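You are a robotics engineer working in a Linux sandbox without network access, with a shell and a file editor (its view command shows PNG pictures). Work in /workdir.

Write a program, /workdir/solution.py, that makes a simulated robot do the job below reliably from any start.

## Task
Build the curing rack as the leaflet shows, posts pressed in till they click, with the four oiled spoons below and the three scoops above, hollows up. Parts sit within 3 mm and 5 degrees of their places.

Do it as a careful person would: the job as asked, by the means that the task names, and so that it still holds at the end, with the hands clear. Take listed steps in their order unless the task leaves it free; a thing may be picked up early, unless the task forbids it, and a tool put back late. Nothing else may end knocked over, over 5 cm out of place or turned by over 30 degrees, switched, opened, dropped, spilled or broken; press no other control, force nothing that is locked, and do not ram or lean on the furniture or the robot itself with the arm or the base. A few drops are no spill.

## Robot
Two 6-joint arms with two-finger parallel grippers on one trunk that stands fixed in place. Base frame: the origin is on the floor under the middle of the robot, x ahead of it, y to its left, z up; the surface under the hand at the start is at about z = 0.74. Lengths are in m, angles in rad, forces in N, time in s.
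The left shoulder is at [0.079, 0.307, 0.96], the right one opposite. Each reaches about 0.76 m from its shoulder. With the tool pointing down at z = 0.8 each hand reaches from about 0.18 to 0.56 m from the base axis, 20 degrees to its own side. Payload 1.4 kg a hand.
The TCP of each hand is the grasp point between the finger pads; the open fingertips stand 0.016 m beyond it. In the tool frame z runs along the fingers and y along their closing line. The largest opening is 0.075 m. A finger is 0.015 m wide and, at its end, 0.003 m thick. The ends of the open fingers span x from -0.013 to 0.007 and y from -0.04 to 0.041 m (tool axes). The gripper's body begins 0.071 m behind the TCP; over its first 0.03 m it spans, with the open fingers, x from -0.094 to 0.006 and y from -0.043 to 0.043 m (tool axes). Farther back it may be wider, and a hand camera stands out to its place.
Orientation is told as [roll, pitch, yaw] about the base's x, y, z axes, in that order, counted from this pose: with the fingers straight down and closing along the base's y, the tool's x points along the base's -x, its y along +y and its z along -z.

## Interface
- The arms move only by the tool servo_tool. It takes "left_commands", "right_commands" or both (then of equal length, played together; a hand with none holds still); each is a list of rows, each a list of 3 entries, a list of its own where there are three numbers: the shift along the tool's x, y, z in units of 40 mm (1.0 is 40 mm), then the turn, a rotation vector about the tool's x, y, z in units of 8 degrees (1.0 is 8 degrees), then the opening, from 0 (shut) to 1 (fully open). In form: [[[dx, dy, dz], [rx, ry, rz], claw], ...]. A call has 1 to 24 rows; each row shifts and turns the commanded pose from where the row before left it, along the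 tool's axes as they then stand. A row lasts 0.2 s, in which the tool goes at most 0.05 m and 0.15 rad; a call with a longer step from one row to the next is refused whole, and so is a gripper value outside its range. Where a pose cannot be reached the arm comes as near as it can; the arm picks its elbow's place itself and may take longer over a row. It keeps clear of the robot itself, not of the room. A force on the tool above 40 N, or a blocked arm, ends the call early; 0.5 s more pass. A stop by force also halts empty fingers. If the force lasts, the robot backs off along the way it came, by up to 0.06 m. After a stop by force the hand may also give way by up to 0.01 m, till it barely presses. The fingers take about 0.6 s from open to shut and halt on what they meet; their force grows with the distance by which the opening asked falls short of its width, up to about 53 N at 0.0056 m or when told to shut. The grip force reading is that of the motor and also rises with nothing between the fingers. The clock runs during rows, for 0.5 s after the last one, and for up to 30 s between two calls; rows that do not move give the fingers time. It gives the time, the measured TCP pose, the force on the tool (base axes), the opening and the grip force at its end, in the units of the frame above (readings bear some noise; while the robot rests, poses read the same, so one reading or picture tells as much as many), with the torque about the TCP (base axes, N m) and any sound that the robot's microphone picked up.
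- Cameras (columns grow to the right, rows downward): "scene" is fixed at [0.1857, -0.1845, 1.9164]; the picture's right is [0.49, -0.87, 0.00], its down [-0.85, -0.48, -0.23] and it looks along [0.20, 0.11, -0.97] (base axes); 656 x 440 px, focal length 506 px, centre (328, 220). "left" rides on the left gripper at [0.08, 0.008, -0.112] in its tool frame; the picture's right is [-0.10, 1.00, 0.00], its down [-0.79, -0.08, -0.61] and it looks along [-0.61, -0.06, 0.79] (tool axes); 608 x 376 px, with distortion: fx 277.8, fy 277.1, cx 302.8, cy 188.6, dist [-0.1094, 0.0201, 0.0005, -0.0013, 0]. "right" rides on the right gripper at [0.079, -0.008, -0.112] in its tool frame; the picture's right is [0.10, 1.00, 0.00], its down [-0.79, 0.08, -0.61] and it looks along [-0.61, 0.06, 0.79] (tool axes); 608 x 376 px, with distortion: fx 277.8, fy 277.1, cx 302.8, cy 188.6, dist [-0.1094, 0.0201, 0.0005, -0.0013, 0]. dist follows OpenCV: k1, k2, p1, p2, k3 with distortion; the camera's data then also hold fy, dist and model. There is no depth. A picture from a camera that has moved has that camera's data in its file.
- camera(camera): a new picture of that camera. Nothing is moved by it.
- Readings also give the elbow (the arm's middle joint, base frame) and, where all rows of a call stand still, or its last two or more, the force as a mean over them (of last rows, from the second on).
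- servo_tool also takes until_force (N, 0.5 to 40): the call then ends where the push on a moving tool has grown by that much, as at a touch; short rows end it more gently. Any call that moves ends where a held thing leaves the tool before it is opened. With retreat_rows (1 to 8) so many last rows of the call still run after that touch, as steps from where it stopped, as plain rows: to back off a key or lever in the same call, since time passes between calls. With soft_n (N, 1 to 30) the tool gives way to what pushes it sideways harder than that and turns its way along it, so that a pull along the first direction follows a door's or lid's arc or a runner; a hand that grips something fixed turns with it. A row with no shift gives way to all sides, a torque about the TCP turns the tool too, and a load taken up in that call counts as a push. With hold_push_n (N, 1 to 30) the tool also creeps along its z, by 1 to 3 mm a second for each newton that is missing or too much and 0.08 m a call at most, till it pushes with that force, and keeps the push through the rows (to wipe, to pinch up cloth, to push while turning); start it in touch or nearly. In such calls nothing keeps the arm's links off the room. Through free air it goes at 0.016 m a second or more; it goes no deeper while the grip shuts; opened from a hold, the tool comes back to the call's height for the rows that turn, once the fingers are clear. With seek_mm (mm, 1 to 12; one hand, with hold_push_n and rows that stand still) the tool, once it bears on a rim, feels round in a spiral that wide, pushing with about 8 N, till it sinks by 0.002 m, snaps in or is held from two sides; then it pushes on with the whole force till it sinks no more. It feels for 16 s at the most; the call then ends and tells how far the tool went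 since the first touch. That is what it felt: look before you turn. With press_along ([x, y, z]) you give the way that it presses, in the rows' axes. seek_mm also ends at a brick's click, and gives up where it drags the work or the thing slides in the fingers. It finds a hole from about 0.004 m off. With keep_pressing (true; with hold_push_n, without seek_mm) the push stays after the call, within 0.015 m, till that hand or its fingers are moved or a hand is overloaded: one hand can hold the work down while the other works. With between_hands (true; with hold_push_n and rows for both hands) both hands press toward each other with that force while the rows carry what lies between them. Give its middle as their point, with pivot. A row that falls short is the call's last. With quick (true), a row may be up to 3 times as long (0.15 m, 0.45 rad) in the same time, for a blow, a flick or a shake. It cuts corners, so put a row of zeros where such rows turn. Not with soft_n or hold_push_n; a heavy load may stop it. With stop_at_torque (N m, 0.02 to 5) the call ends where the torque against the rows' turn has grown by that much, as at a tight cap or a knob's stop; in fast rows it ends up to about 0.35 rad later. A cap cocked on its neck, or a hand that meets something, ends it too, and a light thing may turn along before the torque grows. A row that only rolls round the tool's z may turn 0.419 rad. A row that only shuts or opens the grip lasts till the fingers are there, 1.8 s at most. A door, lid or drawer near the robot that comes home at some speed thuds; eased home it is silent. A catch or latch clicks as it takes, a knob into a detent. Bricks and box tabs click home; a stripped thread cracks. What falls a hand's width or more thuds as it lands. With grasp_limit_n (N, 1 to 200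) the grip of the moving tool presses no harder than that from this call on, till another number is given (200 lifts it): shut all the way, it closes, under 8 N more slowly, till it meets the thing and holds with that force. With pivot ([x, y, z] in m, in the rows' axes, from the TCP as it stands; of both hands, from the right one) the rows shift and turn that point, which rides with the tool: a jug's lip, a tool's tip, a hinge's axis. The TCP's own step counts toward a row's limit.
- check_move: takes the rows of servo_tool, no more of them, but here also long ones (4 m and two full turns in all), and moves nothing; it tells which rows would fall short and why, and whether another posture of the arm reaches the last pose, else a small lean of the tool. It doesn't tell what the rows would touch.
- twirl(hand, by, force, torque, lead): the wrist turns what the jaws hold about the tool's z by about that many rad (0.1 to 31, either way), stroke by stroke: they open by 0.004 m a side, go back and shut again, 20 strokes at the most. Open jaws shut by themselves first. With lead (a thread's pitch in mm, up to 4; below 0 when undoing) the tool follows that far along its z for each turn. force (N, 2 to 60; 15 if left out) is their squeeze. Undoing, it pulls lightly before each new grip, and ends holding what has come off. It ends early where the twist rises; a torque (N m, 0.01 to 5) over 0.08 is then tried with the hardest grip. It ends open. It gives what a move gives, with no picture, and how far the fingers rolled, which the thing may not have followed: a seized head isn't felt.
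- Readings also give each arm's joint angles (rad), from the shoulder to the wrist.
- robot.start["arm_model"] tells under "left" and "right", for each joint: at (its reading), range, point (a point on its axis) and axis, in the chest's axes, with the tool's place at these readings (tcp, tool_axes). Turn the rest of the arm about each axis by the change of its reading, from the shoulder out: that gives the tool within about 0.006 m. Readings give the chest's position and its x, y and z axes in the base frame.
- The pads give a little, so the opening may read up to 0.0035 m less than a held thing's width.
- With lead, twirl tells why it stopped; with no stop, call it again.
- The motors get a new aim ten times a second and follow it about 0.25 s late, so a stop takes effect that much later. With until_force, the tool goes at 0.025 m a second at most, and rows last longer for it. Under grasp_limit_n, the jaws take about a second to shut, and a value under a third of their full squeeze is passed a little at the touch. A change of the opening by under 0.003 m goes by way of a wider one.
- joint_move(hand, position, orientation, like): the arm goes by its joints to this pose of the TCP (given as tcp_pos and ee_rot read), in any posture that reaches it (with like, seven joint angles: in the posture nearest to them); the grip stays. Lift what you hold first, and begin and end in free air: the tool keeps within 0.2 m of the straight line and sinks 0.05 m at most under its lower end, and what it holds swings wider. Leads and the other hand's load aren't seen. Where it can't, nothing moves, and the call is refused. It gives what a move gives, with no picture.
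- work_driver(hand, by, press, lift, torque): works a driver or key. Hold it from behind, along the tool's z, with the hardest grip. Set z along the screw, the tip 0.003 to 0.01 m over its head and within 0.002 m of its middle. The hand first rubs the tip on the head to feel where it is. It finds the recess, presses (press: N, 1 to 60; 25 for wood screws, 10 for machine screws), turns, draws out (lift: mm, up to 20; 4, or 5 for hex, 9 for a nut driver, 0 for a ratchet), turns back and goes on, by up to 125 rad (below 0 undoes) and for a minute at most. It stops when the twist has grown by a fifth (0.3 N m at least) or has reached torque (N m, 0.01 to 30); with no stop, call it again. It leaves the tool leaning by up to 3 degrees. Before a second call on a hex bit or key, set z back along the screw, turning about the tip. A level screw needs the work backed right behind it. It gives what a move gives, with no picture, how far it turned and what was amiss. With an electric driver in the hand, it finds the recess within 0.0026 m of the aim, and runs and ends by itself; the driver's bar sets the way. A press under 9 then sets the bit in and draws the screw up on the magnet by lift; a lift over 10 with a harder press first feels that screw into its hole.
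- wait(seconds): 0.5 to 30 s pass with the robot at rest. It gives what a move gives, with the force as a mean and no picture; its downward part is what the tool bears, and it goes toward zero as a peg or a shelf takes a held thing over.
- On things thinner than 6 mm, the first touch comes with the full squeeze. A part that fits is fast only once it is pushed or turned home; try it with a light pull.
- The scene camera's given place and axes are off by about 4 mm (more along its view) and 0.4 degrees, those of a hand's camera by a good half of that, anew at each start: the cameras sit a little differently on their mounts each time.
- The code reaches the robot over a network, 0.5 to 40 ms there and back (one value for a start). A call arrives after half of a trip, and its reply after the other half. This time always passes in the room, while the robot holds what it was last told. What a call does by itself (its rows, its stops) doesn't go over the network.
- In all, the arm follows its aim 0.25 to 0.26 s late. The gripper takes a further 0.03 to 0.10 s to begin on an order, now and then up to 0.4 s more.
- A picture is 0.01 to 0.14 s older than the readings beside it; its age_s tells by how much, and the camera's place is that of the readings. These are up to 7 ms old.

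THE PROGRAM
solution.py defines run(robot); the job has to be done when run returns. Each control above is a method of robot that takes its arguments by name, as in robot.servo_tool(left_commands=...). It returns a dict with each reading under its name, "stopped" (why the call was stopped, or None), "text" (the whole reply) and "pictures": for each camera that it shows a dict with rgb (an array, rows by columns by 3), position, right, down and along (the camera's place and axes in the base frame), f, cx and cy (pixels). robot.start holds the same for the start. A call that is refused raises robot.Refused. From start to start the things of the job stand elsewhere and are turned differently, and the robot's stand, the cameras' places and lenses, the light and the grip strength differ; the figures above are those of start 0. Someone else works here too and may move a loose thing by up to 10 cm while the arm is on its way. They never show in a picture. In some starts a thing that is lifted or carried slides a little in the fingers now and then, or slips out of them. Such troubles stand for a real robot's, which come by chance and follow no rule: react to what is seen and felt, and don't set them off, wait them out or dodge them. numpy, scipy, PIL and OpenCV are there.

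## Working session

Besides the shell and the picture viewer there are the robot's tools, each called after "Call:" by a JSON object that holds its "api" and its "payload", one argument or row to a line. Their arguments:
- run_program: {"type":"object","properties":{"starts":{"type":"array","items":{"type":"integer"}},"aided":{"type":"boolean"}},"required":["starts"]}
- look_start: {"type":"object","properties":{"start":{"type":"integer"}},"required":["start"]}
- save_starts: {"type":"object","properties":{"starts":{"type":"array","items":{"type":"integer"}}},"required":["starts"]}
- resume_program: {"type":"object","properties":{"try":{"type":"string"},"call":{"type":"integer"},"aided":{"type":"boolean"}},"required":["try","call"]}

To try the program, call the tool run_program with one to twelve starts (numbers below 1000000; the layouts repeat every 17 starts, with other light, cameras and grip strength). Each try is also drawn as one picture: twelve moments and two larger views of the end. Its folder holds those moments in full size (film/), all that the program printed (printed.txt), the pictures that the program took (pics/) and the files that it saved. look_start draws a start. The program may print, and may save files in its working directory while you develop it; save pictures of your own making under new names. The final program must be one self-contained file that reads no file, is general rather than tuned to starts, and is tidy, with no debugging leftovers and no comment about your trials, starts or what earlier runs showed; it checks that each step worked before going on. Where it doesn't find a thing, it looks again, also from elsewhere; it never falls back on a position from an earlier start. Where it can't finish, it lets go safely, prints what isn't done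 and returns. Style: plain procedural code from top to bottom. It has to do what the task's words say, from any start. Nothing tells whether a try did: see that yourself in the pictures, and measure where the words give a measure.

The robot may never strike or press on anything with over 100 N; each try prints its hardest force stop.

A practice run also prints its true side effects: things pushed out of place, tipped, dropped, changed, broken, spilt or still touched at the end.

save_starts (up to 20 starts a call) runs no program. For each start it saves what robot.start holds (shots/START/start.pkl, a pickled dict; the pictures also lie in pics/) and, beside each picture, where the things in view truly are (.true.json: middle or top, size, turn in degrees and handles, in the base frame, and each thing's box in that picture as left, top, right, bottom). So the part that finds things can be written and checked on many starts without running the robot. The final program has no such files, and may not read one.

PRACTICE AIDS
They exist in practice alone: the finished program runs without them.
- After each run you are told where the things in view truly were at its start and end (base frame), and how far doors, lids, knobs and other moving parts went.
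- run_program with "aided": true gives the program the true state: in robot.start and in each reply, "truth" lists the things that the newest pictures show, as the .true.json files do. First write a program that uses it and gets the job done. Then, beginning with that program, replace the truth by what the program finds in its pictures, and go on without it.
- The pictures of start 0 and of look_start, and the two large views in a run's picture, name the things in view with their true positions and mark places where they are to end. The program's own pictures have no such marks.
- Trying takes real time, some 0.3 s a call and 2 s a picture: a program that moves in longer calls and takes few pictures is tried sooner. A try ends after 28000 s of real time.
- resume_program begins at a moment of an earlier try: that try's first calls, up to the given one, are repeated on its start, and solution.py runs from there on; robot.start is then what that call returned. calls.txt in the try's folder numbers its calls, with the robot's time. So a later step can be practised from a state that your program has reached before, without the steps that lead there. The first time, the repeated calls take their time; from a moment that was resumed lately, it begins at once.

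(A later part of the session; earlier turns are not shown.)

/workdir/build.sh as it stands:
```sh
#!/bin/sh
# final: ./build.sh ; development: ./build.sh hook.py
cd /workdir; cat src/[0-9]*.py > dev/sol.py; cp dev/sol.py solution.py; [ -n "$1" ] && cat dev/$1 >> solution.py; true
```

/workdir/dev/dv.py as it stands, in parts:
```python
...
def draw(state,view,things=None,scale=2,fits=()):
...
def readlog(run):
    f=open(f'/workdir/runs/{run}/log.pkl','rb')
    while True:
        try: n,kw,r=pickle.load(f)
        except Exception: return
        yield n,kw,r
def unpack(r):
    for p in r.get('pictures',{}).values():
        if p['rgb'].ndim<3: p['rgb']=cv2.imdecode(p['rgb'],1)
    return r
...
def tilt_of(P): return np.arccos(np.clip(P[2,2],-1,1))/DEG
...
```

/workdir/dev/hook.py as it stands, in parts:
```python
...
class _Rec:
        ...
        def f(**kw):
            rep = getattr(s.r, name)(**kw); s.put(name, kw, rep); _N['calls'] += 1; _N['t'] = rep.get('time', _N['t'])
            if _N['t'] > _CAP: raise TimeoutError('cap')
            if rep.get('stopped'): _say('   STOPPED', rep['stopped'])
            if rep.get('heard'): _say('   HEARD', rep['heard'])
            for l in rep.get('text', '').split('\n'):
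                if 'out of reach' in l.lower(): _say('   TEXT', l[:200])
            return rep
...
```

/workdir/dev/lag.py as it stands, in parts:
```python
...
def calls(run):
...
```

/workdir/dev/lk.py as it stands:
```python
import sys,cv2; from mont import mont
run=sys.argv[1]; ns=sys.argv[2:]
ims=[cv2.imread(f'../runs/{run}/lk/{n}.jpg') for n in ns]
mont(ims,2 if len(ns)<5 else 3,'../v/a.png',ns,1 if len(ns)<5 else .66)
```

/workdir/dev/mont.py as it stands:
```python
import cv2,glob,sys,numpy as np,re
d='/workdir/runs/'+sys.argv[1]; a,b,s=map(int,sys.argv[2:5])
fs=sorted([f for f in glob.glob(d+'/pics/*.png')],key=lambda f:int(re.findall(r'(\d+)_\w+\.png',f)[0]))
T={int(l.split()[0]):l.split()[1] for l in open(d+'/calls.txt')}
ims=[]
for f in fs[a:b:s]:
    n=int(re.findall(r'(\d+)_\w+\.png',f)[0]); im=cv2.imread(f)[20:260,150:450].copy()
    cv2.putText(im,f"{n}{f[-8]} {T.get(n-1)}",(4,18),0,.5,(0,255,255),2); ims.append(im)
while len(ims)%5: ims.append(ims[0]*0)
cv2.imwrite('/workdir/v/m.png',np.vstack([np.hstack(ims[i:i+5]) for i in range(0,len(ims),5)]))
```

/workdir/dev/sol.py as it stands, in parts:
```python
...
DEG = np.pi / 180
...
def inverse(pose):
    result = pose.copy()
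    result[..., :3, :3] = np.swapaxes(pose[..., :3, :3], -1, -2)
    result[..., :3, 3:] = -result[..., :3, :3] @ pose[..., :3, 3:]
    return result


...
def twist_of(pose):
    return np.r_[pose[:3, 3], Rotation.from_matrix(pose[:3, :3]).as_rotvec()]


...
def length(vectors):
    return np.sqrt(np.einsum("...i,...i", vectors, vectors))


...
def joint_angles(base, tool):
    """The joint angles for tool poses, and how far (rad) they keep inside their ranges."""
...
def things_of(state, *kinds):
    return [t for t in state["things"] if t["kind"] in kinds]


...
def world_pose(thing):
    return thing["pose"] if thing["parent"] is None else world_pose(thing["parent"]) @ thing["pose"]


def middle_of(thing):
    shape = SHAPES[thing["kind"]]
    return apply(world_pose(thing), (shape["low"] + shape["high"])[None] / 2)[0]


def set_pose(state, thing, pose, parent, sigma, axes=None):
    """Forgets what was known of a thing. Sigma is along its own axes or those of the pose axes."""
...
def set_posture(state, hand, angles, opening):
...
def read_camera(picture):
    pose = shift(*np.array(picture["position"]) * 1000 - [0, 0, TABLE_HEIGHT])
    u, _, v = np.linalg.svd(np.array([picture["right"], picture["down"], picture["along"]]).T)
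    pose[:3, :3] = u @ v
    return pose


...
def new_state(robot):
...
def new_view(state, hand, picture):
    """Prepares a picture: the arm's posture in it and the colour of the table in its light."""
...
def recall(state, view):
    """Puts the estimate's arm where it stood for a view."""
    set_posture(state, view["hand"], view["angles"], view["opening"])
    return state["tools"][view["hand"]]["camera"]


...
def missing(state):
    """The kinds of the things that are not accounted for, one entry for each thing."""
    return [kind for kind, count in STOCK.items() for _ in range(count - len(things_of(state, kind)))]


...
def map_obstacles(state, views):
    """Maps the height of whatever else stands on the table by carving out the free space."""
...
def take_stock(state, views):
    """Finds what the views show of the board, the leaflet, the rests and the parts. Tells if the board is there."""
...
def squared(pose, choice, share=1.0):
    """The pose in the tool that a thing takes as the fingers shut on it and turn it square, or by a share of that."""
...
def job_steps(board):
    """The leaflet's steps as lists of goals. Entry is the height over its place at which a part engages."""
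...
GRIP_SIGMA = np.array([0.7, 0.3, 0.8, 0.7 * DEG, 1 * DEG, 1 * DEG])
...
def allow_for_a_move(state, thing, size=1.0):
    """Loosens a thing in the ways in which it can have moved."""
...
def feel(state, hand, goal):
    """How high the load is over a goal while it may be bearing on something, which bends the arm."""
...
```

```bash
cd /workdir; ./build.sh; grep -n 'PLAN' runs/026_start777790/trace.txt | head -6 | cut -c1-200; awk '/PLAN post/{n++} n==1' runs/026_start777790/trace.txt | cut -c1-190 | head -50; cd dev; python3 - <<'E'
import json,glob,re,numpy as np,sol
from sol import *
np.set_printoptions(precision=1,suppress=True)
d='/workdir/runs/025_start777790/pics/'
print(open(d+'064_right.json').read()[:600])
E
```

```text
3:[36 62s] PLAN post [-122.   39.    6.] right at [ 398.6 -394.    86.7] tilt 50 pinch [ 0.  0. 76.] w 18.0 cost 12.7 skew 0 roll -0
43:[79 141s] PLAN post [-122.  -39.    6.] right at [ 493.7 -427.5   87.3] tilt 40 pinch [ 0.  0. 76.] w 18.0 cost 7.1 skew 0 roll 0
79:[115 192s] PLAN post [122.  39.   6.] right at [ 543.  -445.4   88.1] tilt 20 pinch [ 0.  0. 76.] w 18.0 cost 1.0 skew 0 roll 0
113:[158 251s] PLAN post [122. -39.   6.] right at [ 451.6 -411.5   88.6] tilt 10 pinch [ 0.  0. 76.] w 18.0 cost 0.1 skew 0 roll -0
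153:[194 301s] PLAN spoon bowl comb [ 0. 39. 18.] right at [ 389.3 -153.2   17.9] tilt 38 pinch [-30.   0.   9.] w 28.0 cost 3.3 skew 0 roll 0
193:[233 352s] PLAN spoon handle comb [  0. -39.  18.] right at [ 407.6 -265.7   18.3] tilt 10 pinch [-30.   0.   9.] w 28.0 cost 1.9 skew 0 roll -0
[36 62s] PLAN post [-122.   39.    6.] right at [ 398.6 -394.    86.7] tilt 50 pinch [ 0.  0. 76.] w 18.0 cost 12.7 skew 0 roll -0
[38 86s]   travel right [ 398.4 -393.7  134.5] True err [ 0.8  0.8 -0.9]
[39 86s]   look right tool [-1.1 -0.9 -0.5  0.2 -0.2  0.1] post [ 0.1 -0.1  0.1 -0.1 -0.   0. ]
[40 88s]     slide [ 398.5 -393.8  129.6] err [ 0.2  0.3 -0.1] [-0.1  0.1  0.3] F [-0.7  1.9  3.8]
[41 90s]     slide [ 398.6 -394.    86.8] err [-0.3  0.5 -0.2] [-0.2  0.1  0.3] F [-0.8  0.7  4.7]
[42 90s]   look right tool [-0.8  0.7 -0.2 -0.1 -0.1 -0. ] post [ 0.1 -0.  -0.1 -0.1 -0.1  0. ]
[42 90s]     settle [0.  1.3 0.7] -> [0.  1.3 0.7] [ 0.3 -0.1  0.1] n 0 e2.62
[43 92s]     claw 0 -> 10.5
[44 93s]     slide [ 398.8 -392.    90.6] err [ 1.  -0.5 -0.5] [-0.1 -0.4 -0.1] F [ 4.2 -1.4 -2.2]
[45 95s]     slide [ 398.8 -392.   121.8] err [ 1.8 -0.9  0.2] [ 0.1 -0.9 -0.2] F [ 0.1 -0.6 -4.2]
[46 95s]   look right tool [ 0.3 -0.4  0.1  0.1  0.1  0.1] post [-0.1  0.5 -0.   0.4  0.1  0.1]
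[46 95s]  pick True
[49 103s]   travel right [530.4 147.  113.1] True err [-1.7 -2.2 -0.1]
[50 103s]   look right tool [-1.1 -1.2 -0.7  0.2 -0.1  0.1] post [-0.1 -0.2  0.1 -0.2 -0.  -0.1] board [ 0.1 -0.1 -0.  -0.  -0.   0. ]
[57 113s]     settle [-1.  -2.9 11.3] -> [ 0.1 -0.2 -1. ] [-0.   0.1  0. ] n 7 e0.93
[58 113s]   look right tool [ 0.7  1.5  0.5 -0.1  0.1  0. ] post [ 0.2 -0.   0.1 -0.  -0.1 -0. ] board [ 0.  0. -0. -0. -0. -0.]
[59 115s]     settle [-1.7  0.4 -1.8] -> [-0.   0.6  0. ] [0.  0.2 0.2] n 1 e0.92
[60 115s]   look right tool [-0.4  0.6  0.  -0.  -0.  -0.1] post [ 0.3  0.   0.2  0.  -0.2 -0. ] board [ 0.  0. -0. -0. -0. -0.]
[60 115s]  line_up True
[65 122s]     lower [-0.6  1.  12.6] -> [-1.1 -0.7  0.6] [-0.5  0.7  0.3] F [-9.5 -8.5  6.1]
[66 122s]   look right tool [-1.5 -0.2 -1.1 -0.1 -0.1 -0.1] post [ 0.2  0.1  0.1  0.  -0.1  0. ] board [ 0. -0. -0. -0. -0. -0.]
[66 122s]    feel 5.0 of 12 [ 1.3  0.3  5.  -0.  -0.9  0.3]
[66 122s]  engage True
[67 124s]     slide [530.4 146.9  89.3] err [1.8 3.4 1.3] [-0.4 -0.8 -0.4] F [4.3 3.6 6.3]
[68 126s]     press [-3.8 -1.1  1.2 -0.2  0.8  0.7] F [3.8 3.2 8.9]
[69 127s]     press [-1.2 -1.  -2.3 -0.1  0.2  0.6] F [-3.8 -3.5 10.7]
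[70 129s]    HEARD snap
[70 129s]     press [ 2.4 -1.  -6.6  0.1 -0.5  0.7] F [ 5.4  4.9 11.6]
[71 132s]     press [-3.2 -0.9 -0.1 -0.1  0.5  0.7] F [-1.1 -1.7  3.4]
[72 132s]   look right tool [-0.6  0.  -0.3 -0.  -0.1 -0. ] post [ 1.3  0.2  0.3  0.1 -0.7  0. ] board [-0. -0. -0. -0. -0. -0.]
[73 134s]     slide [530.8 147.6  86.8] err [1.  0.7 0. ] [ 0.1 -0.1 -0.3] F [6.7 5.1 3.8]
[74 135s]     slide [530.8 147.4  86.7] err [ 0.2  0.4 -0. ] [ 0.  -0.1 -0. ] F [-0.2  0.   3.2]
[75 136s]     slide [530.6 147.3  86.6] err [-0.2  0.2 -0.1] [ 0.  -0.3 -0.2] F [6.  5.2 3.6]
[75 136s]    upright [-3.2 -0.9 -0.1 -0.1  0.5  0.7] -> [-4.8 -0.4  0.8 -0.   3.3  0.9]
[75 136s]  plug True
[76 138s]     claw 20.6 -> 20.5
[77 139s]     slide [530.7 147.5  89.9] err [-0.5 -0.5 -3.7] [0.  0.2 0.1] F [ 2.2  2.6 -0.8]
[78 141s]     slide [530.7 147.5 128. ] err [-0.9 -1.6 -6.3] [0.1 0.2 0.1] F [ 0.7  2.3 -3.1]
[79 141s]   look right tool [ 1.4  1.2  0.7 -0.2  0.2 -0. ] post [ 0.  -0.  -0.   0.6  0.1 -0. ] board [ 0.2 -0.1 -0.   0.  -0.  -0. ]
[79 141s]  put True post board [-122.   39.    6.] off [0.5 0.6] fast
{"position": [0.4681, 0.0321, 0.8641], "right": [-0.8854, 0.4626, -0.0446], "down": [-0.032, 0.0351, 0.9989], "along": [0.4637, 0.8858, -0.0163], "f": 277.8, "cx": 302.8, "cy": 188.6, "fy": 277.1, "dist": [-0.1094, 0.0201, 0.0005, -0.0013, 0], "model": "radial", "age_s": 0.027}
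```

```bash
cd /workdir; cat dev/dv.py; sed -n 36,135p runs/025_start777790/calls.txt | awk '{printf "%s:%s%s ", $1,$2,substr($4,1,1)}'
```

```text
import os; os.environ['OMP_NUM_THREADS']='1'; os.environ['OPENBLAS_NUM_THREADS']='1'
import pickle,numpy as np,cv2,time,types,sys
import sol; from sol import *
from mont import mont
np.set_printoptions(precision=2,suppress=True,linewidth=200)
NAMES={'drip board':'board','oiled spoon':'spoon','oiled scoop':'scoop','rack post':'post'}
def true_pose(t):
    k=NAMES.get(t['name'],t['name']); c=np.array(t['centre'])*1000
    return k,shift(c[0],c[1],c[2]-740)@turn(2,t['yaw']*DEG)@shift(0,0,-t['size'][2]*500)
def draw(state,view,things=None,scale=2,fits=()):
    im=cv2.resize(view['rgb'].clip(0,255).astype('u1')[:,:,::-1],None,fx=scale,fy=scale,interpolation=cv2.INTER_CUBIC)
    sc=stage(state,view); cam=view['pose'] if 'pose' in view and things=='fixed' else world_pose(state['tools'][view['hand']]['camera'])
    for i,(t,_) in enumerate(sc):
        e=outline(sc,i,view,cam,200)
        if e is None: continue
        pl,w=edge_peaks(view,e,3); s=(w*np.exp(-.5*(pl/.8)**2)).max(1)
        for p,k in zip(e['pixels'],s):
            cv2.circle(im,tuple(int(x) for x in np.round(((p+.5)*scale-.5)*8)),6,(255,80,0) if k>.4 else (0,0,255),-1,cv2.LINE_AA,3)
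    return im
def old(name):
    L=pickle.load(open(f'/workdir/runs/{name}/log.pkl','rb')); C=[l for l in L if l['tag']=='cal']
    st=dict(C[0]['read']); f={h:[l for l in C if l['cam']==h][0] for h in SIDE}
    st['pictures']={h:f[h]['pic'] for h in SIDE}
    for h in SIDE:
        for k in('_tcp_pos','_ee_rot'): st[h+k]=f[h]['read'][h+k]
    T={}
    for l in L:
        for t in l['truth']: T[(t['name'],tuple(t['centre']))]=t
    return L,C,new_state(types.SimpleNamespace(start=st)),list(T.values())
import json,glob
def readlog(run):
    f=open(f'/workdir/runs/{run}/log.pkl','rb')
    while True:
        try: n,kw,r=pickle.load(f)
        except Exception: return
        yield n,kw,r
def unpack(r):
    for p in r.get('pictures',{}).values():
        if p['rgb'].ndim<3: p['rgb']=cv2.imdecode(p['rgb'],1)
    return r
def truth_of(run):
    T={}
    for f in glob.glob(f"/workdir/shots/{int(run.split('start')[1])%17}/pics/*.true.json"):
        for t in json.load(open(f))['things']: T[(t['name'],tuple(t['centre']))]=t
    return list(T.values())
def survey_views(run,n=16):
    V=[]
    for name,kw,r in readlog(run):
        unpack(r)
        if name=='start': state=new_state(types.SimpleNamespace(start=r))
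        elif name=='camera':
            V.append(new_view(state,kw['camera'],r['pictures'][kw['camera']]))
            if len(V)==n: break
        else: take_readings(state,r)
    return state,V
def centre(t): s=SHAPES[t['kind']]; return apply(world_pose(t),((s['low']+s['high'])/2)[None])[0]
def yaw_of(P): return np.arctan2(P[1,0],P[0,0])/DEG
def tilt_of(P): return np.arccos(np.clip(P[2,2],-1,1))/DEG
def compare(state,T):
    b=[t for t in T if t['name']=='drip board'][0]; B=true_pose(b)[1]; E=state['board']['pose']
    if B[1,0]>0: B=B@turn(2,np.pi)
    A=shift(*B[:3,3]-E[:3,3]); out=[]; pairs=[]
    for t in T:
        k,P=true_pose(t); c=np.array(t['centre'])*1000-[0,0,740]; cand=things_of(state,k)
        if not cand: out.append('MISSING '+k); continue
        m=min(cand,key=lambda x:length(apply(A,centre(x)[None])[0]-c))
        if length(apply(A,centre(m)[None])[0]-c)>25: out.append('MISSING '+k)
        else: pairs.append((k,t,m,c))
    a=np.array([centre(m)[:2] for _,_,m,_ in pairs]); c=np.array([c[:2] for *_,c in pairs]); am,cm=a.mean(0),c.mean(0); th=np.angle(((c-cm)@[1,1j]*np.conj((a-am)@[1,1j])).sum())
    A=shift(*cm)@turn(2,th)@shift(*-am); errs=[]
    for k,t,m,c in pairs:
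        e=apply(A,centre(m)[None])[0]-c; P=A@world_pose(m); per=360 if k in('spoon','scoop') else 180; dy=(yaw_of(P)-t['yaw']+per/2)%per-per/2 if k not in('spacer','post') else 0; dt=tilt_of(P)-t['tilt']; errs.append(length(e))
        if length(e)>2.5 or abs(dy)>2 or abs(dt)>5: out.append(f"{k}{e.round(1)} dyaw {dy:.1f} tilt {tilt_of(P):.0f}/{t['tilt']}")
    return f'rms {np.sqrt(np.mean(np.square(errs))):.1f} gauge {cm-am} {th/DEG:.2f} '+'; '.join(out)
def topdown(state,V,z=16):
    P=map_points(z); acc=np.zeros(MAP_SHAPE+(3,)); W=np.zeros(MAP_SHAPE)
    for v in V:
        _,w=look_up(state,v,labels_of(state,v),P); cam=world_pose(recall(state,v)); w=w**2
        acc+=w[...,None]*sample(v['rgb'],project(v,apply(inverse(cam),P)))*np.array([95,110,100])/plain_colour(v['table']); W+=w
    im=(acc/(W[...,None]+1e-30)).clip(0,255).astype('u1')[:,:,::-1].copy()
    if 'heights' in state:
        H=cv2.resize(state['heights'],MAP_SHAPE[::-1],interpolation=cv2.INTER_NEAREST); col=cv2.applyColorMap((H*.9).clip(0,255).astype('u1'),cv2.COLORMAP_JET); im[H>0]=im[H>0]//2+col[H>0]//2
        cv2.drawContours(im,cv2.findContours(cv2.resize((state['table']>0).astype('u1'),MAP_SHAPE[::-1]),0,1)[0],-1,(255,255,0))
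    for t in state['things']:
        if t['slot'] is not None: cv2.drawContours(im,cv2.findContours(footprint(t['kind'],world_pose(t),MAP_CORNER,MAP_SHAPE),1,1)[0],-1,(255,0,255))
    return im[::-1,::-1].copy()
_P={}
def pics(run):
    if run not in _P: _P[run]={i:r['pictures'][kw['camera']] for i,(n,kw,r) in enumerate(readlog(run)) if n=='camera'}
    return _P[run]
def rgb_of(run,n):
    p=pics(run)[n]; return cv2.imdecode(p['rgb'],1) if p['rgb'].ndim<3 else p['rgb']
def lookstate(run,n):
    state,hand,focus=pickle.load(open(f'/workdir/runs/{run}/lk/{n}.pkl','rb')); pic=dict(pics(run)[n],rgb=rgb_of(run,n))
    state['robot']=types.SimpleNamespace(camera=lambda camera:dict(pictures={camera:pic})); upgrade(state); return state,hand,focus
def zoom(rgb,x,y,w,h,s,gamma=1):
    im=cv2.resize(np.ascontiguousarray(rgb[max(0,y-h//2):y+h//2,max(0,x-w//2):x+w//2,::-1]).astype('u1'),None,fx=s,fy=s,interpolation=cv2.INTER_CUBIC); return (255*(im/255.)**gamma).astype('u1')

def upgrade(state):
    state.setdefault('missed',[])
    for t in state['things']: t.setdefault('seen',False); t.setdefault('doubtful',False)
    return state
def ckstate(run,n=None):
    N=sorted(int(f.split('ck')[-1][:-4]) for f in glob.glob(f'/workdir/runs/{run}/ck*.pkl')); n=N[0] if n is None else max(k for k in N if k<=n)
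    return upgrade(pickle.load(open(f'/workdir/runs/{run}/ck{n}.pkl','rb'))[0])
36:62.6s 37:87.2s 38:88.5s 39:88.6c 40:90.0s 41:92.5s 42:92.6c 43:94.0s 44:95.1s 45:96.5s 46:98.2s 47:98.2c 48:103.8s 49:105.4s 50:106.9s 51:107.0c 52:108.8s 53:110.2s 54:111.5s 55:112.9s 56:114.2s 57:115.5s 58:116.9s 59:118.2s 60:119.6s 61:120.9s 62:122.2s 63:123.6s 64:124.9s 65:125.0c 66:126.4s 67:127.8s 68:129.1s 69:130.4s 70:131.9s 71:133.2s 72:134.6s 73:135.9s 74:137.2s 75:138.6s 76:139.9s 77:141.3s 78:141.3c 79:142.8s 80:144.1s 81:145.4s 82:146.8s 83:146.8c 84:148.3s 85:150.2s 86:152.2s 87:152.2c 88:152.4c 89:154.1s 90:155.7s 91:158.6s 92:160.2s 93:160.2c 94:162.6s 95:163.9s 96:163.9c 97:166.6s 98:168.4s 99:170.3s 100:172.4s 101:173.8s 102:175.7s 103:177.1s 104:178.4s 105:179.8s 106:181.1s 107:182.6s 108:184.0s 109:187.3s 110:187.3c 111:189.3s 112:190.9s 113:195.6s 114:196.9s 115:197.0c 116:202.6s 117:203.8s 118:205.1s 119:205.1c 120:210.6s 121:211.9s 122:211.9c 123:219.8s 124:221.1s 125:221.2c 126:226.4s 127:227.7s 128:227.7c 129:233.4s 130:234.6s 131:235.9s 132:235.9c 133:241.4s 134:242.7s 135:242.8c 
```

```bash
cd /workdir/dev; git status >/dev/null 2>&1; mv mont.py mont2.py; ls __pycache__ | grep mont; cat > mont.py <<'E'
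import cv2,numpy as np
def mont(ims,cols,fn=None):
    ims=list(ims); h=max(i.shape[0] for i in ims); w=max(i.shape[1] for i in ims)
    ims=[np.pad(i,((0,h-i.shape[0]),(0,w-i.shape[1]),(0,0))) for i in ims]
    while len(ims)%cols: ims.append(ims[0]*0)
    m=np.vstack([np.hstack(ims[i:i+cols]) for i in range(0,len(ims),cols)])
    if fn: cv2.imwrite(fn,m)
    return m
E
grep -n "mont(" lk.py | cut -c1-200
cat > rep.py <<'E'
from dv import *
import re
def campics(run):
    d=f'/workdir/runs/{run}'
    fs=sorted([f for f in glob.glob(d+'/pics/*.png')],key=lambda f:int(re.findall(r'(\d+)_\w+\.png',f)[0]))
    def load(f): return dict(json.load(open(f[:-3]+'json')),rgb=cv2.imread(f)[:,:,::-1].copy(),hand=f.split('_')[-1][:-4],file=f)
    C=[(int(l.split()[0]),float(l.split()[1])) for l in open(d+'/calls.txt') if 'camera' in l]
    P=[load(f) for f in fs]; print(len(P)-3,len(C))
    return {p['hand']:p for p in P[:3]},[dict(p,call=c,t=t) for p,(c,t) in zip(P[3:],C)]
if __name__=='__main__':
    S,P=campics('025_start777790')
    st=unpack(next(readlog('026_start777790'))[2]); state=new_state(types.SimpleNamespace(start=st))
    V=[new_view(state,p['hand'],p) for p in P[:16]]
    print(take_stock(state,V),missing(state)); map_obstacles(state,V)
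    state['robot']=None; pickle.dump(state,open('/tmp/s.pkl','wb'))
    print(state['board']['pose'][:3,3])
    for p in P[16:50]:
        T=state['tools'][p['hand']]; recall(state,new_view(state,p['hand'],p))
        print(p['call'],p['t'],p['file'][-13:],T['pose'][:3,3],'tilt',round(180-tilt_of(T['pose'])),T['angles'])
E
python3 rep.py
```

```text
4:mont(ims,2 if len(ns)<5 else 3,'../v/a.png',ns,1 if len(ns)<5 else .66)
195 195
True []
[490.23  29.4   -0.01]
39 88.6 049_right.png [ 398.2  -392.69  132.54] tilt 50 [-0.33 -0.04  2.54 -0.22 -0.2  -0.16]
42 92.6 053_right.png [ 398.06 -390.04   85.29] tilt 50 [-0.33  0.14  2.63 -0.48 -0.21 -0.15]
47 98.2 059_right.png [ 399.94 -394.97  118.56] tilt 51 [-0.34  0.01  2.57 -0.32 -0.21 -0.15]
51 107.0 064_right.png [530.92 147.3  110.65] tilt 50 [ 0.71  1.08  0.9   0.3  -0.27 -0.18]
65 125.0 081_right.png [528.33 146.96  97.25] tilt 49 [ 0.71  1.09  0.92  0.28 -0.27 -0.18]
78 141.3 096_right.png [529.57 148.04  99.88] tilt 50 [ 0.71  1.09  0.91  0.28 -0.27 -0.18]
83 146.8 102_right.png [530.   148.9   88.59] tilt 49 [ 0.71  1.12  0.89  0.28 -0.27 -0.18]
87 152.2 106_right.png [532.67 152.49  87.01] tilt 52 [ 0.71  1.11  0.96  0.18 -0.28 -0.18]
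88 152.4 107_right.png [532.66 152.5   87.  ] tilt 52 [ 0.71  1.11  0.96  0.18 -0.28 -0.18]
93 160.2 113_right.png [452.82 152.79 114.31] tilt 52 [0.97 0.91 1.19 0.28 0.53 0.54]
96 163.9 117_right.png [423.59 145.93 115.11] tilt 54 [ 0.95  0.73  1.57 -0.08  0.25  0.23]
110 187.3 133_right.png [388.72 123.68  89.07] tilt 50 [ 0.95  0.66  1.76 -0.15  0.15  0.19]
115 197.0 139_right.png [425.13  -0.07 188.46] tilt 20 [ 0.48  0.86  0.9   1.4  -0.38  1.53]
119 205.1 143_right.png [426.61 -70.23 189.44] tilt 1 [ 0.66  0.68  1.11  1.34 -0.02 -1.42]
122 211.9 147_right.png [380.09  69.78 129.66] tilt 20 [0.88 0.92 0.89 1.26 0.32 1.42]
125 221.2 150_right.png [403.96 142.2  108.83] tilt 57 [ 0.9   0.66  1.78 -0.31 -0.04  0.02]
128 227.7 154_right.png [380.47  -0.25 188.92] tilt 20 [ 0.52  0.65  1.25  1.24 -0.38  1.59]
132 235.9 158_right.png [426.34 -70.38 191.57] tilt 1 [ 0.66  0.67  1.11  1.35 -0.02 -1.42]
135 242.8 162_right.png [336.56  71.78 126.68] tilt 20 [0.96 0.8  1.12 1.17 0.31 1.49]
138 252.9 165_right.png [406.43 142.43 108.55] tilt 57 [ 0.78  0.73  1.62 -0.12 -0.57 -0.38]
141 260.1 169_right.png [424.33  -0.1  187.95] tilt 20 [ 0.48  0.85  0.92  1.39 -0.38  1.54]
144 267.0 172_right.png [472.54 -69.05 191.73] tilt 21 [ 0.48  0.75  0.96  1.24 -0.34 -1.05]
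147 272.2 175_right.png [335.08  69.7  187.61] tilt 20 [0.95 0.68 1.08 1.16 0.25 0.94]
150 279.8 179_right.png [405.21 145.81 109.93] tilt 57 [1.1  0.97 1.08 0.61 0.89 1.03]
156 294.7 186_right.png [ 264.65 -363.76   32.08] tilt 24 [-0.69  0.52  2.27  0.61 -0.34  0.78]
159 298.5 189_right.png [ 305.49 -398.81   28.21] tilt 33 [-0.74  0.79  1.9   0.88 -0.43  0.76]
166 312.9 197_right.png [ 332.85 -350.99  190.73] tilt 20 [ 0.11  0.32  1.76  1.29  0.26 -0.9 ]
169 318.8 200_right.png [ 245.57 -349.35  188.17] tilt 0 [-0.39 -0.14  2.16  1.13 -0.01  0.68]
172 324.9 203_right.png [ 245.37 -420.57  188.3 ] tilt 0 [-0.37 -0.15  2.16  1.14 -0.01 -1.39]
175 330.8 207_right.png [425.78   1.56 188.52] tilt 20 [ 0.48  0.86  0.89  1.41 -0.37  1.54]
178 336.9 210_right.png [425.07 -70.9  188.05] tilt 20 [ 0.54  0.51  1.38  0.95 -0.19 -0.47]
181 341.2 213_right.png [335.12  -2.02 187.5 ] tilt 20 [0.85 0.44 1.47 1.   0.25 0.84]
184 353.0 217_right.png [ 307.   -384.22   41.56] tilt 25 [ 0.1   0.43  2.38  0.43  0.41 -1.43]
187 356.2 220_right.png [ 305.91 -385.21   17.91] tilt 25 [ 0.1   0.52  2.39  0.33  0.41 -1.44]
```

```bash
cd /workdir/dev; cat > mont.py <<'E'
import cv2,numpy as np
def mont(ims,cols,fn=None,labels=None,scale=1):
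    ims=[cv2.resize(i,None,fx=scale,fy=scale,interpolation=cv2.INTER_AREA) for i in ims]; h=max(i.shape[0] for i in ims); w=max(i.shape[1] for i in ims)
    ims=[np.pad(i,((0,h-i.shape[0]),(0,w-i.shape[1]),(0,0))) for i in ims]
    for i,l in zip(ims,labels or []): cv2.putText(i,str(l),(4,h-8),0,.6,(0,255,255),2)
    while len(ims)%cols: ims.append(ims[0]*0)
    m=np.vstack([np.hstack(ims[i:i+cols]) for i in range(0,len(ims),cols)])
    if fn: cv2.imwrite(fn,m)
    return m
E
python3 - <<'E'
import cv2
from mont import mont
n=['096','102','106','113','117','133']
mont([cv2.imread(f'/workdir/runs/025_start777790/pics/{k}_right.png')[:230] for k in n],2,'/workdir/v/a.png',n,1.2)
E
cat > /workdir/solution.py <<'E'
def run(robot):
    s = robot.start
    print(s.get("heard"), s.get("stopped"), s.get("right_tcp_pos"), s.get("right_wrist_force"))
    for c in ("scene", "right"):
        print([t for t in robot.camera(camera=c)["truth"] if t["name"] == "drip board" or t["name"] == "rack post" and t["centre"][1] > -0.2])
E
```

```text
(no output)
```

View /workdir/v/a.png

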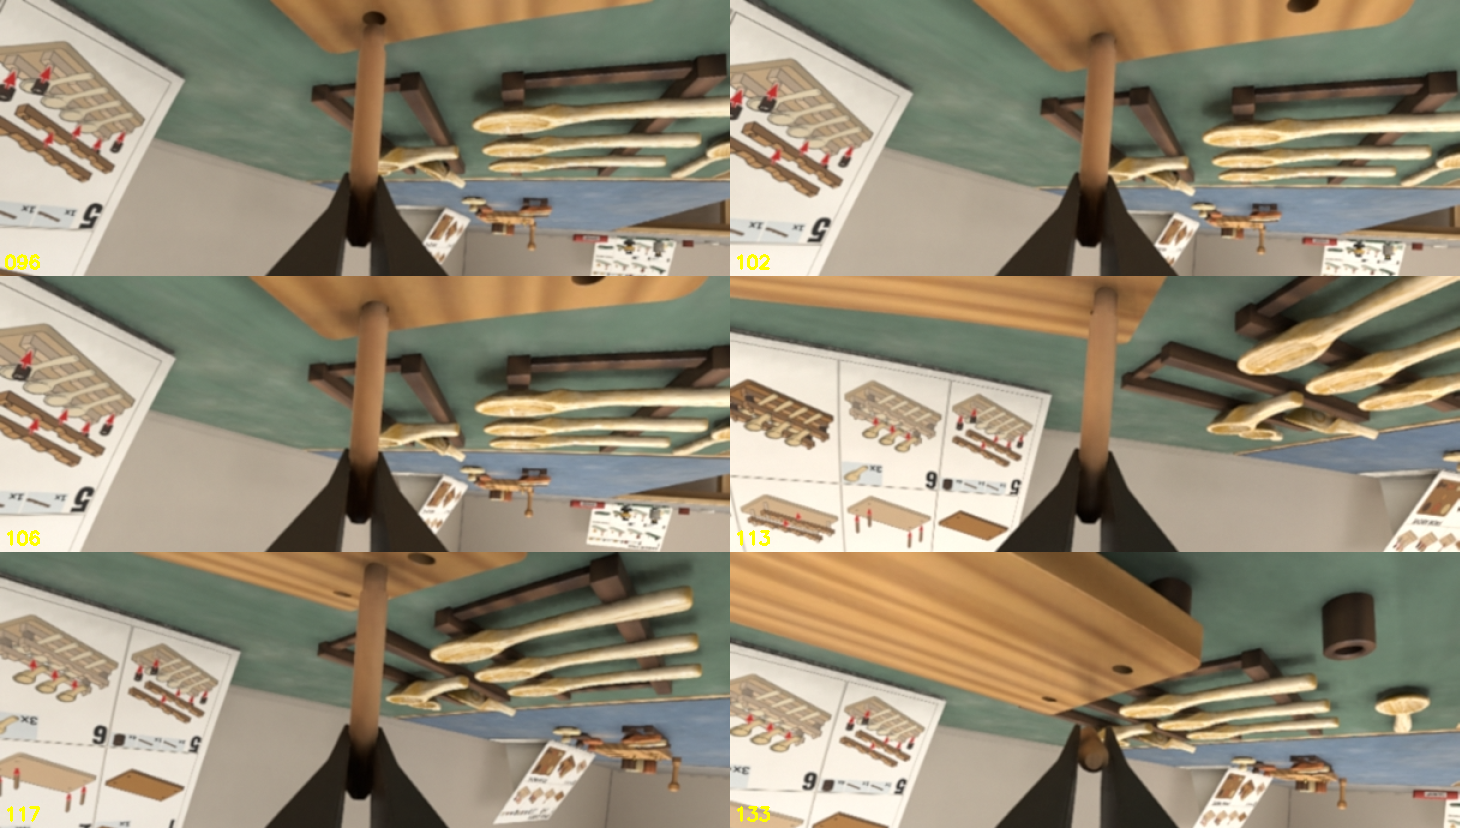

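```bash
cd /workdir; ./build.sh; cd dev; cat > rep2.py <<'E'
from rep import *
S,P=campics('025_start777790'); P={p['call']:p for p in P}
state=pickle.load(open('/tmp/s.pkl','rb')); T=state['tools']['right']; B=state['board']
cur={}
def ph(state,hand): return new_view(state,hand,cur['p'])
sol.photograph=ph
def at(n,op):
    cur['p']=P[n]; a,_=joint_angles(T['base'],read_camera(P[n])@inverse(T['mount'])); set_posture(state,'right',a,op)
post=min(things_of(state,'post'),key=lambda t:length(middle_of(t)[:2]-[398,-392])); goal=job_steps(B)[0][0]
ims=[];labs=[]
_l=sol.look; _r=sol.reconsider; _m=sol.measure
def lk(state,hand,focus=()):
    t0=T['pose']; b0=B['pose']; p0=post['pose']; v=_l(state,hand,focus); tw=lambda P:np.r_[twist_of(P)[:3],twist_of(P)[3:]/DEG].round(1)
    print(cur['p']['call'],'tool',tw(inverse(t0)@T['pose']),'post',tw(inverse(p0)@post['pose']),'board',tw(inverse(b0)@B['pose']),'foot',(inverse(B['pose'])@world_pose(post))[:3,3].round(1),B['adrift'])
    ims.append(draw(state,v,scale=1.2)[:270]); labs.append(cur['p']['call']); return v
def rc(state,thing,view):
    def m(*a,**k):
        f=_m(*a,**k)
        if f and cur['p']['call']>80: print('      ',thing['kind'],round(f['support'],2),round(f['shown']),round(f['surprise'],1),f['twist'][:3].round(1))
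        return f
    sol.measure=m; r=_r(state,thing,view); sol.measure=_m; return r
sol.look=lk; sol.reconsider=rc
for n in(39,42): at(n,34); lk(state,'right',[post])
at(42,10.5); set_pose(state,post,T['pose']@squared(inverse(T['pose'])@world_pose(post),dict(axes=np.diag((1,1,0)),pinch=np.array([0,0,76.]))),T,GRIP_SIGMA,T['pose']); T['held']=post
at(47,10.5); lk(state,'right',[post]); allow_for_a_move(state,post,.15)
for n in(51,65,78): at(n,10.5); lk(state,'right',[post,B])
for n in(83,87,88): at(n,10.5); print('feel',feel(state,'right',goal))
allow_for_a_move(state,post,.15)
for n in(93,96,110): at(n,10.5); lk(state,'right',[post,B])
mont(ims[-6:],2,'/workdir/v/a.png',labs[-6:])
E
python3 rep2.py
```

```text
195 195
39 tool [-1.6 -1.6 -0.3  0.3 -0.2  0.1] post [ 0.1 -0.1 -0.1 -0.1 -0.1 -0. ] board [ 0.  0. -0. -0.  0. -0.] foot [425.7 -78.3   6.5] False
42 tool [-0.9 -0.7 -0.4  0.1 -0.1  0.1] post [ 0.1 -0.1 -0.  -0.1 -0.1  0. ] board [ 0. -0. -0. -0.  0. -0.] foot [425.7 -78.3   6.6] False
47 tool [ 0.2  0.8  0.3 -0.1  0.1 -0. ] post [-0.7  0.2  0.2  0.1  0.4  0. ] board [-0. -0.  0.  0.  0.  0.] foot [426.9 -74.9  39.5] False
51 tool [-1.7 -1.  -0.6  0.2 -0.2  0.1] post [-0.1 -0.2  0.1 -0.2 -0.  -0. ] board [ 0.2 -0.  -0.  -0.  -0.   0. ] foot [-122.4   41.4   32.4] False
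65 tool [ 1.2 -0.2  0.5  0.   0.2  0. ] post [ 0. -0. -0. -0. -0. -0.] board [ 0.1 -0.  -0.  -0.  -0.  -0. ] foot [-120.8   37.6   17.6] False
78 tool [-1.   0.4 -0.3 -0.  -0.1 -0. ] post [-0.1 -0.1 -0.  -0.1  0.  -0. ] board [ 0. -0. -0. -0. -0.  0.] foot [-123.1   39.2   21.2] False
       scoop 0.38 120 1.2 [-0.1  0.1 -0.2]
       scoop 0.43 120 0.2 [-0.3  0.4 -0.3]
       spoon 0.6 114 0.6 [-0.7  0.1  0. ]
       spoon 0.6 114 0.5 [-0.5  1.4  0.3]
       board 0.92 414 0.4 [-0.2  0.  -0. ]
       board 0.92 414 0.1 [-0.3 -0.1 -0. ]
       post 0.69 229 0.2 [ 0. -0. -0.]
       post 0.66 234 0.3 [3.6 1.2 2. ]
83 tool [-1.6 -0.8 -1.1  0.2 -0.1  0. ] post [ 0. -0. -0. -0.  0.  0.] board [-0.  0.  0. -0.  0. -0.] foot [-123.1   39.7   11.5] False
feel 3.547116466602392
       spoon 0.6 487 0.4 [-0.1  0.1 -0. ]
       spoon 0.56 487 0.4 [-0.4  0.9 -0.1]
       scoop 0.32 123 1.4 [-0.1  0.1 -0.2]
       scoop 0.37 123 0.1 [-0.1  0.4 -0.3]
       spoon 0.63 93 1.0 [-0.4 -0.  -0.1]
       spoon 0.64 84 0.3 [ 0.3 -0.1 -0. ]
       board 0.87 462 0.1 [-0.1  0.1 -0.1]
       board 0.87 462 0.1 [-0.1 -0.  -0.1]
       post 0.65 226 2.9 [ 0.5 -0.1  0.2]
       post 0.75 232 0.5 [8.  2.1 0.6]
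87 tool [-1.7 -0.1 -0.7 -0.  -0.2 -0. ] post [ 0.4  0.1  0.2  0.  -0.3 -0. ] board [-0.  0. -0. -0.  0. -0.] foot [-130.3   43.8   10.2] False
feel 2.4680153581033837
       spoon 0.59 491 0.3 [-0.1  0.1 -0. ]
       spoon 0.49 491 0.3 [-0.4  0.6 -0. ]
       scoop 0.32 123 1.7 [-0.1  0.  -0.3]
       scoop 0.37 123 0.1 [-0.1  0.2 -0.5]
       board 0.88 456 0.1 [-0.  0. -0.]
       board 0.88 456 0.0 [ 0. -0. -0.]
       post 0.64 227 1.9 [ 0.4 -0.1  0.2]
       post 0.74 228 0.8 [10.5  3.1  1.7]
88 tool [-1.6 -0.1 -0.7 -0.  -0.1 -0. ] post [ 0.3  0.   0.2  0.  -0.2 -0. ] board [-0.  0. -0. -0.  0. -0.] foot [-130.    43.5   10.4] False
feel 2.666028956249675
       scoop 0.58 201 0.1 [-0.1  0.1  0. ]
       scoop 0.59 216 0.4 [-0.1 -1.1  0.7]
       spoon 0.57 372 0.3 [ 0.   0.  -0.1]
       spoon 0.58 372 0.1 [ 0.3  0.4 -0.4]
       scoop 0.32 102 3.1 [ 0.1 -0.3  0.7]
       scoop 0.43 90 1.2 [0.  0.1 0.9]
       spoon 0.57 276 0.7 [-0.   0.1  0.2]
       spoon 0.67 258 3.9 [-0.  -2.2  1.2]
       board 0.0 360 0.0 [ 0. -0.  0.]
       board 0.82 363 20.4 [  1.2 -20.1  -0.4]
       post 0.63 281 1.1 [ 1.5  0.4 -0.2]
       post 0.64 282 0.6 [6.1 1.9 2.2]
93 tool [-0.8  0.6 -0.9 -0.1 -0.1  0. ] post [ 1.5  0.4 -0.2  0.2 -0.9 -0. ] board [  1.3 -20.   -0.   -0.   -0.    6.8] foot [-127.1   -1.    36.9] False
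       scoop 0.25 66 1.1 [-0.1 -0.4  0.5]
       scoop 0.32 66 0.7 [-0.4  0.2  1.8]
       board 0.04 282 0.6 [0.1 0.6 0.1]
       board 0.66 249 5.6 [ -3.2 -10.1  -0.1]
       post 0.57 275 0.7 [0.2 0.1 0.2]
       post 0.7 293 0.4 [6.9 2.2 0.5]
96 tool [-2.4 -2.3 -0.2  0.4 -0.3  0.1] post [ 6.8  2.1  0.4  1.5 -4.8 -0.1] board [-3.1 -9.9 -0.   0.   0.   4.5] foot [-117.8  -13.1   39.2] False
       spoon 0.41 216 1.5 [0.7 0.  0.3]
       spoon 0.43 216 0.6 [-0.3 -0.5 -0.2]
       spoon rest 0.49 326 0.4 [ 0.  -0.1  0. ]
       spoon rest 0.48 326 0.2 [ 0.4 -0.5 -0. ]
       scoop rest 0.31 255 0.1 [-0. -0. -0.]
       scoop rest 0.3 255 0.2 [-2.3 -0.4 -0. ]
       board 0.05 489 0.1 [-0.2 -0.1 -0. ]
       board 0.11 532 3.4 [-4.2 -4.7  0.1]
       spacer 0.0 168 0.0 [-0.  0. -0.]
       spacer 0.03 174 0.7 [-2.9  2.7 -0. ]
       post 0.04 244 0.1 [0.1 0.  0. ]
       post 0.04 243 0.9 [ 2.9  1.2 -3. ]
       post 0.05 201 0.7 [-3.4 -2.2  0.9]
       post 0.05 156 1.1 [5.8 0.8 0.2]
       post 0.05 195 0.7 [-4.  -1.4 -3. ]
       post 0.05 141 0.2 [3.  0.9 0.1]
       post 0.09 168 1.4 [ 2.5  2.3 -3.3]
       post 0.07 135 1.6 [-11.7  -2.1   1.7]
110 tool [ 1.5  0.5 -0.1 -0.1  0.3 -0.1] post [-0. -0. -0.  0.  0.  0.] board [ 0.   0.1  0.  -0.   0.   0. ] foot [-101.3  -59.7   11.3] True
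```

```bash
cd /workdir/runs; python3 - <<'E'
import glob,re
n=0
for f in sorted(glob.glob('01[4-9]_*/trace.txt')+glob.glob('02*/trace.txt')):
    L=open(f).read().split('\n'); kind=None; pressed=False
    for l in L:
        if 'PLAN' in l: kind='post' if 'PLAN post' in l else None
        if kind!='post': continue
        if ' press ' in l: pressed=True
        if ' plug ' in l:
            n+=1
            if 'False' in l: print(f[:12],l[:40],'pressed' if pressed else '')
            pressed=False
        if ' feel ' in l:
            v=[float(x) for x in re.findall(r'-?[\d.]+',l.split('[')[-1])]
            if pressed or (v[0]**2+v[1]**2)**.5>3.2: print(f[:12],'P' if pressed else ' ',l[:80])
print(n)
E
cat > /workdir/solution.py <<'E'
def run(robot):
    s = robot.start
    print(s.get("heard"), s.get("stopped"), s.get("right_tcp_pos"), s.get("right_wrist_force"))
    print([(t["name"], t["centre"], t.get("tilt"), t["yaw"]) for t in robot.camera(camera="right")["truth"] if t["name"] in ("drip board", "rack post")])
E
```

```text
015_start53/   [60 131s]    feel 9.5 of 13 [ 3.6  4.8  9.5  0.4 -2.4  1. ]
015_start53/   [133 248s]    feel 10.8 of 13 [-2.6  3.  10.8  0.6  0.6  0.3]
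015_start53/   [150 268s]    feel 11.4 of 13 [-2.2  2.4 11.4  0.9  0.7  0.4]
015_start53/   [185 312s]    feel 12.8 of 13 [-4.   0.7 12.8  0.9  1.3 -0.4]
015_start53/   [200 331s]    feel 12.4 of 13 [-2.6  1.9 12.4 -0.1  0.2 -0. ]
015_start53/   [214 347s]    feel 11.6 of 13 [-3.8 -1.8 11.6  0.3  0.8 -0. ]
015_start53/ [217 352s]  plug False 
015_start53/   [306 476s]    feel 11.0 of 13 [-3.2  1.3 11.  -0.1  1.  -0.2]
015_start55/ [289 448s]  plug False 
015_start56/   [64 134s]    feel 9.2 of 13 [ 2.4 -2.9  9.2 -1.  -1.  -0.1]
015_start56/   [161 279s]    feel 11.0 of 13 [-3.3  0.2 11.  -0.3  0.6  0. ]
015_start57/   [242 390s]    feel 11.2 of 13 [-2.8 -2.5 11.2 -0.7  0.5 -0.2]
015_start57/   [290 456s]    feel 12.2 of 13 [-3.7 -0.  12.2  0.   0.6  0. ]
015_start58/   [137 245s]    feel 9.4 of 13 [-0.6  3.6  9.4  1.5 -0.5 -0.1]
015_start58/ P [145 257s]    feel 7.4 of 13 [-1.4  0.4  7.4  0.2  0.1 -0.1]
015_start58/ P [151 267s]    feel -2.6 of 13 [-12.9  -4.6  -2.6   0.1   1.5  -0.9]
015_start58/ P [152 267s]    feel -2.6 of 13 [-13.   -4.7  -2.6   0.1   1.5  -0.9]
015_start63/   [149 268s]    feel 10.9 of 13 [-4.3  1.8 10.9  1.   0.4 -0.3]
015_start64/   [136 242s]    feel 14.5 of 13 [-19.5  -0.9  14.5  -0.7  15.4   0.5]
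015_start66/   [87 178s]    feel 8.5 of 13 [-18.6   2.7   8.5   0.8  14.9  -0.1]
015_start66/ P [95 190s]    feel -0.8 of 13 [  5.4   1.5  -0.8  -0.4 -10.4  -0.2]
016_start83/   [69 144s]    feel 9.0 of 12 [-6.4 -0.9  9.   0.4  2.4 -0.3]
016_start83/   [82 160s]    feel 11.0 of 12 [-3.5  0.9 11.  -0.3  1.2  0.3]
016_start83/   [94 175s]    feel 9.5 of 12 [-4.5  0.1  9.5  0.1  0.9 -0.1]
018_start100   [102 198s]    feel 10.0 of 12 [-3.6  0.4 10.   0.6  1.4 -0.2]
019_start104   [61 120s]    feel 4.1 of 12 [ 2.6 -2.2  4.1 -1.5 -0.8  1. ]
019_start112   [139 230s]    feel 3.8 of 12 [-5.9 -0.2  3.8  0.3  2.5  0.4]
019_start117   [113 189s]    feel 10.3 of 12 [-3.5  0.4 10.3  0.   1.7  0.4]
019_start118 [199 300s]  plug False 
019_start118 [243 351s]  plug False 
021_start134   [67 130s]    feel 8.9 of 12 [-4.3  0.1  8.9  0.4  1.1 -0.1]
021_start134   [103 180s]    feel 11.0 of 12 [-3.6 -0.5 11.  -0.1  0.9  0.2]
023_start146   [67 134s]    feel 8.7 of 12 [-4.4  5.7  8.7  1.5  2.3 -1.5]
023_start147   [212 325s]    feel -0.4 of 12 [ 8.2 -8.1 -0.4 -6.1 -5.9  0. ]
277
```

Call:
{"api": "resume_program", "payload": {
  "try": "025_start777790",
  "call": 90,
  "aided": true
}}

```text
start 777790: the program ran to its end; ended at 156 s after 1 calls; force stops 0; side effects: cure post0 is still touched; picture: runs/027_start777790/film.png
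truly, at the start (base frame, m): drip board middle [0.492, 0.034, 0.749], turned -91.0 degrees; spacer middle [0.314, 0.229, 0.753], turned 162.0 degrees; spacer middle [0.387, 0.165, 0.753], turned 89.0 degrees; spacer middle [0.276, 0.013, 0.753], turned -103.0 degrees; spacer middle [0.284, -0.038, 0.753], turned -21.0 degrees; spoon handle comb middle [0.442, -0.263, 0.751], turned -4.0 degrees; spoon bowl comb middle [0.428, -0.148, 0.751], turned 1.0 degrees; oiled spoon middle [0.293, 0.473, 0.746], turned -90.0 degrees; oiled spoon middle [0.432, 0.425, 0.76], turned -2.0 degrees; oiled spoon middle [0.429, 0.356, 0.76], turned -2.0 degrees; oiled spoon middle [0.427, 0.287, 0.76], turned -2.0 degrees; scoop handle comb middle [0.414, -0.193, 0.751], turned -2.0 degrees; scoop bowl comb middle [0.493, -0.318, 0.751], turned -2.0 degrees; oiled scoop middle [0.691, 0.478, 0.75], turned -118.0 degrees; oiled scoop middle [0.598, 0.369, 0.764], turned -4.0 degrees; oiled scoop middle [0.587, 0.477, 0.758], turned -77.0 degrees
truly, at the end (base frame, m): drip board middle [0.491, 0.032, 0.75], turned -91.0 degrees; spacer middle [0.314, 0.229, 0.753], turned 162.0 degrees; spacer middle [0.387, 0.165, 0.753], turned 89.0 degrees; spacer middle [0.276, 0.013, 0.753], turned -103.0 degrees; spacer middle [0.284, -0.038, 0.753], turned -21.0 degrees; spoon handle comb middle [0.442, -0.263, 0.751], turned -4.0 degrees; spoon bowl comb middle [0.428, -0.148, 0.751], turned 1.0 degrees; oiled spoon middle [0.293, 0.473, 0.746], turned -90.0 degrees; oiled spoon middle [0.432, 0.425, 0.76], turned -2.0 degrees; oiled spoon middle [0.429, 0.356, 0.76], turned -2.0 degrees; oiled spoon middle [0.427, 0.287, 0.76], turned -2.0 degrees; scoop handle comb middle [0.414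, -0.193, 0.751], turned -2.0 degrees; scoop bowl comb middle [0.493, -0.318, 0.751], turned -2.0 degrees; oiled scoop middle [0.691, 0.478, 0.75], turned -118.0 degrees; oiled scoop middle [0.598, 0.369, 0.764], turned -4.0 degrees; oiled scoop middle [0.587, 0.477, 0.758], turned -77.0 degrees
None None [0.5329, 0.1591, 0.8402] [5.5, 4.8, -7.1]
[('drip board', [0.491, 0.032, 0.75], 0, -91.0)]
```

```bash
cd /workdir; ./build.sh; cd dev; python3 - <<'E'
from rep import *
S,P=campics('025_start777790'); state=pickle.load(open('/tmp/s.pkl','rb')); ims=[];L=[]
for p in P:
    if 430<p['t']<900:
        T=state['tools'][p['hand']]; a,_=joint_angles(T['base'],read_camera(p)@inverse(T['mount'])); set_posture(state,p['hand'],a,10)
        if T['pose'][2,3]<135: ims.append(p['rgb'][:230,150:450,::-1].copy()); L.append(f"{p['call']}{p['hand'][0]} {T['pose'][0,3]:.0f} {T['pose'][1,3]:.0f} {T['pose'][2,3]:.0f} t{180-tilt_of(T['pose']):.0f}")
print(len(ims)); mont(ims[:36],6,'../v/a.png',L[:36],.85)
E
```

```text
195 195
72
```

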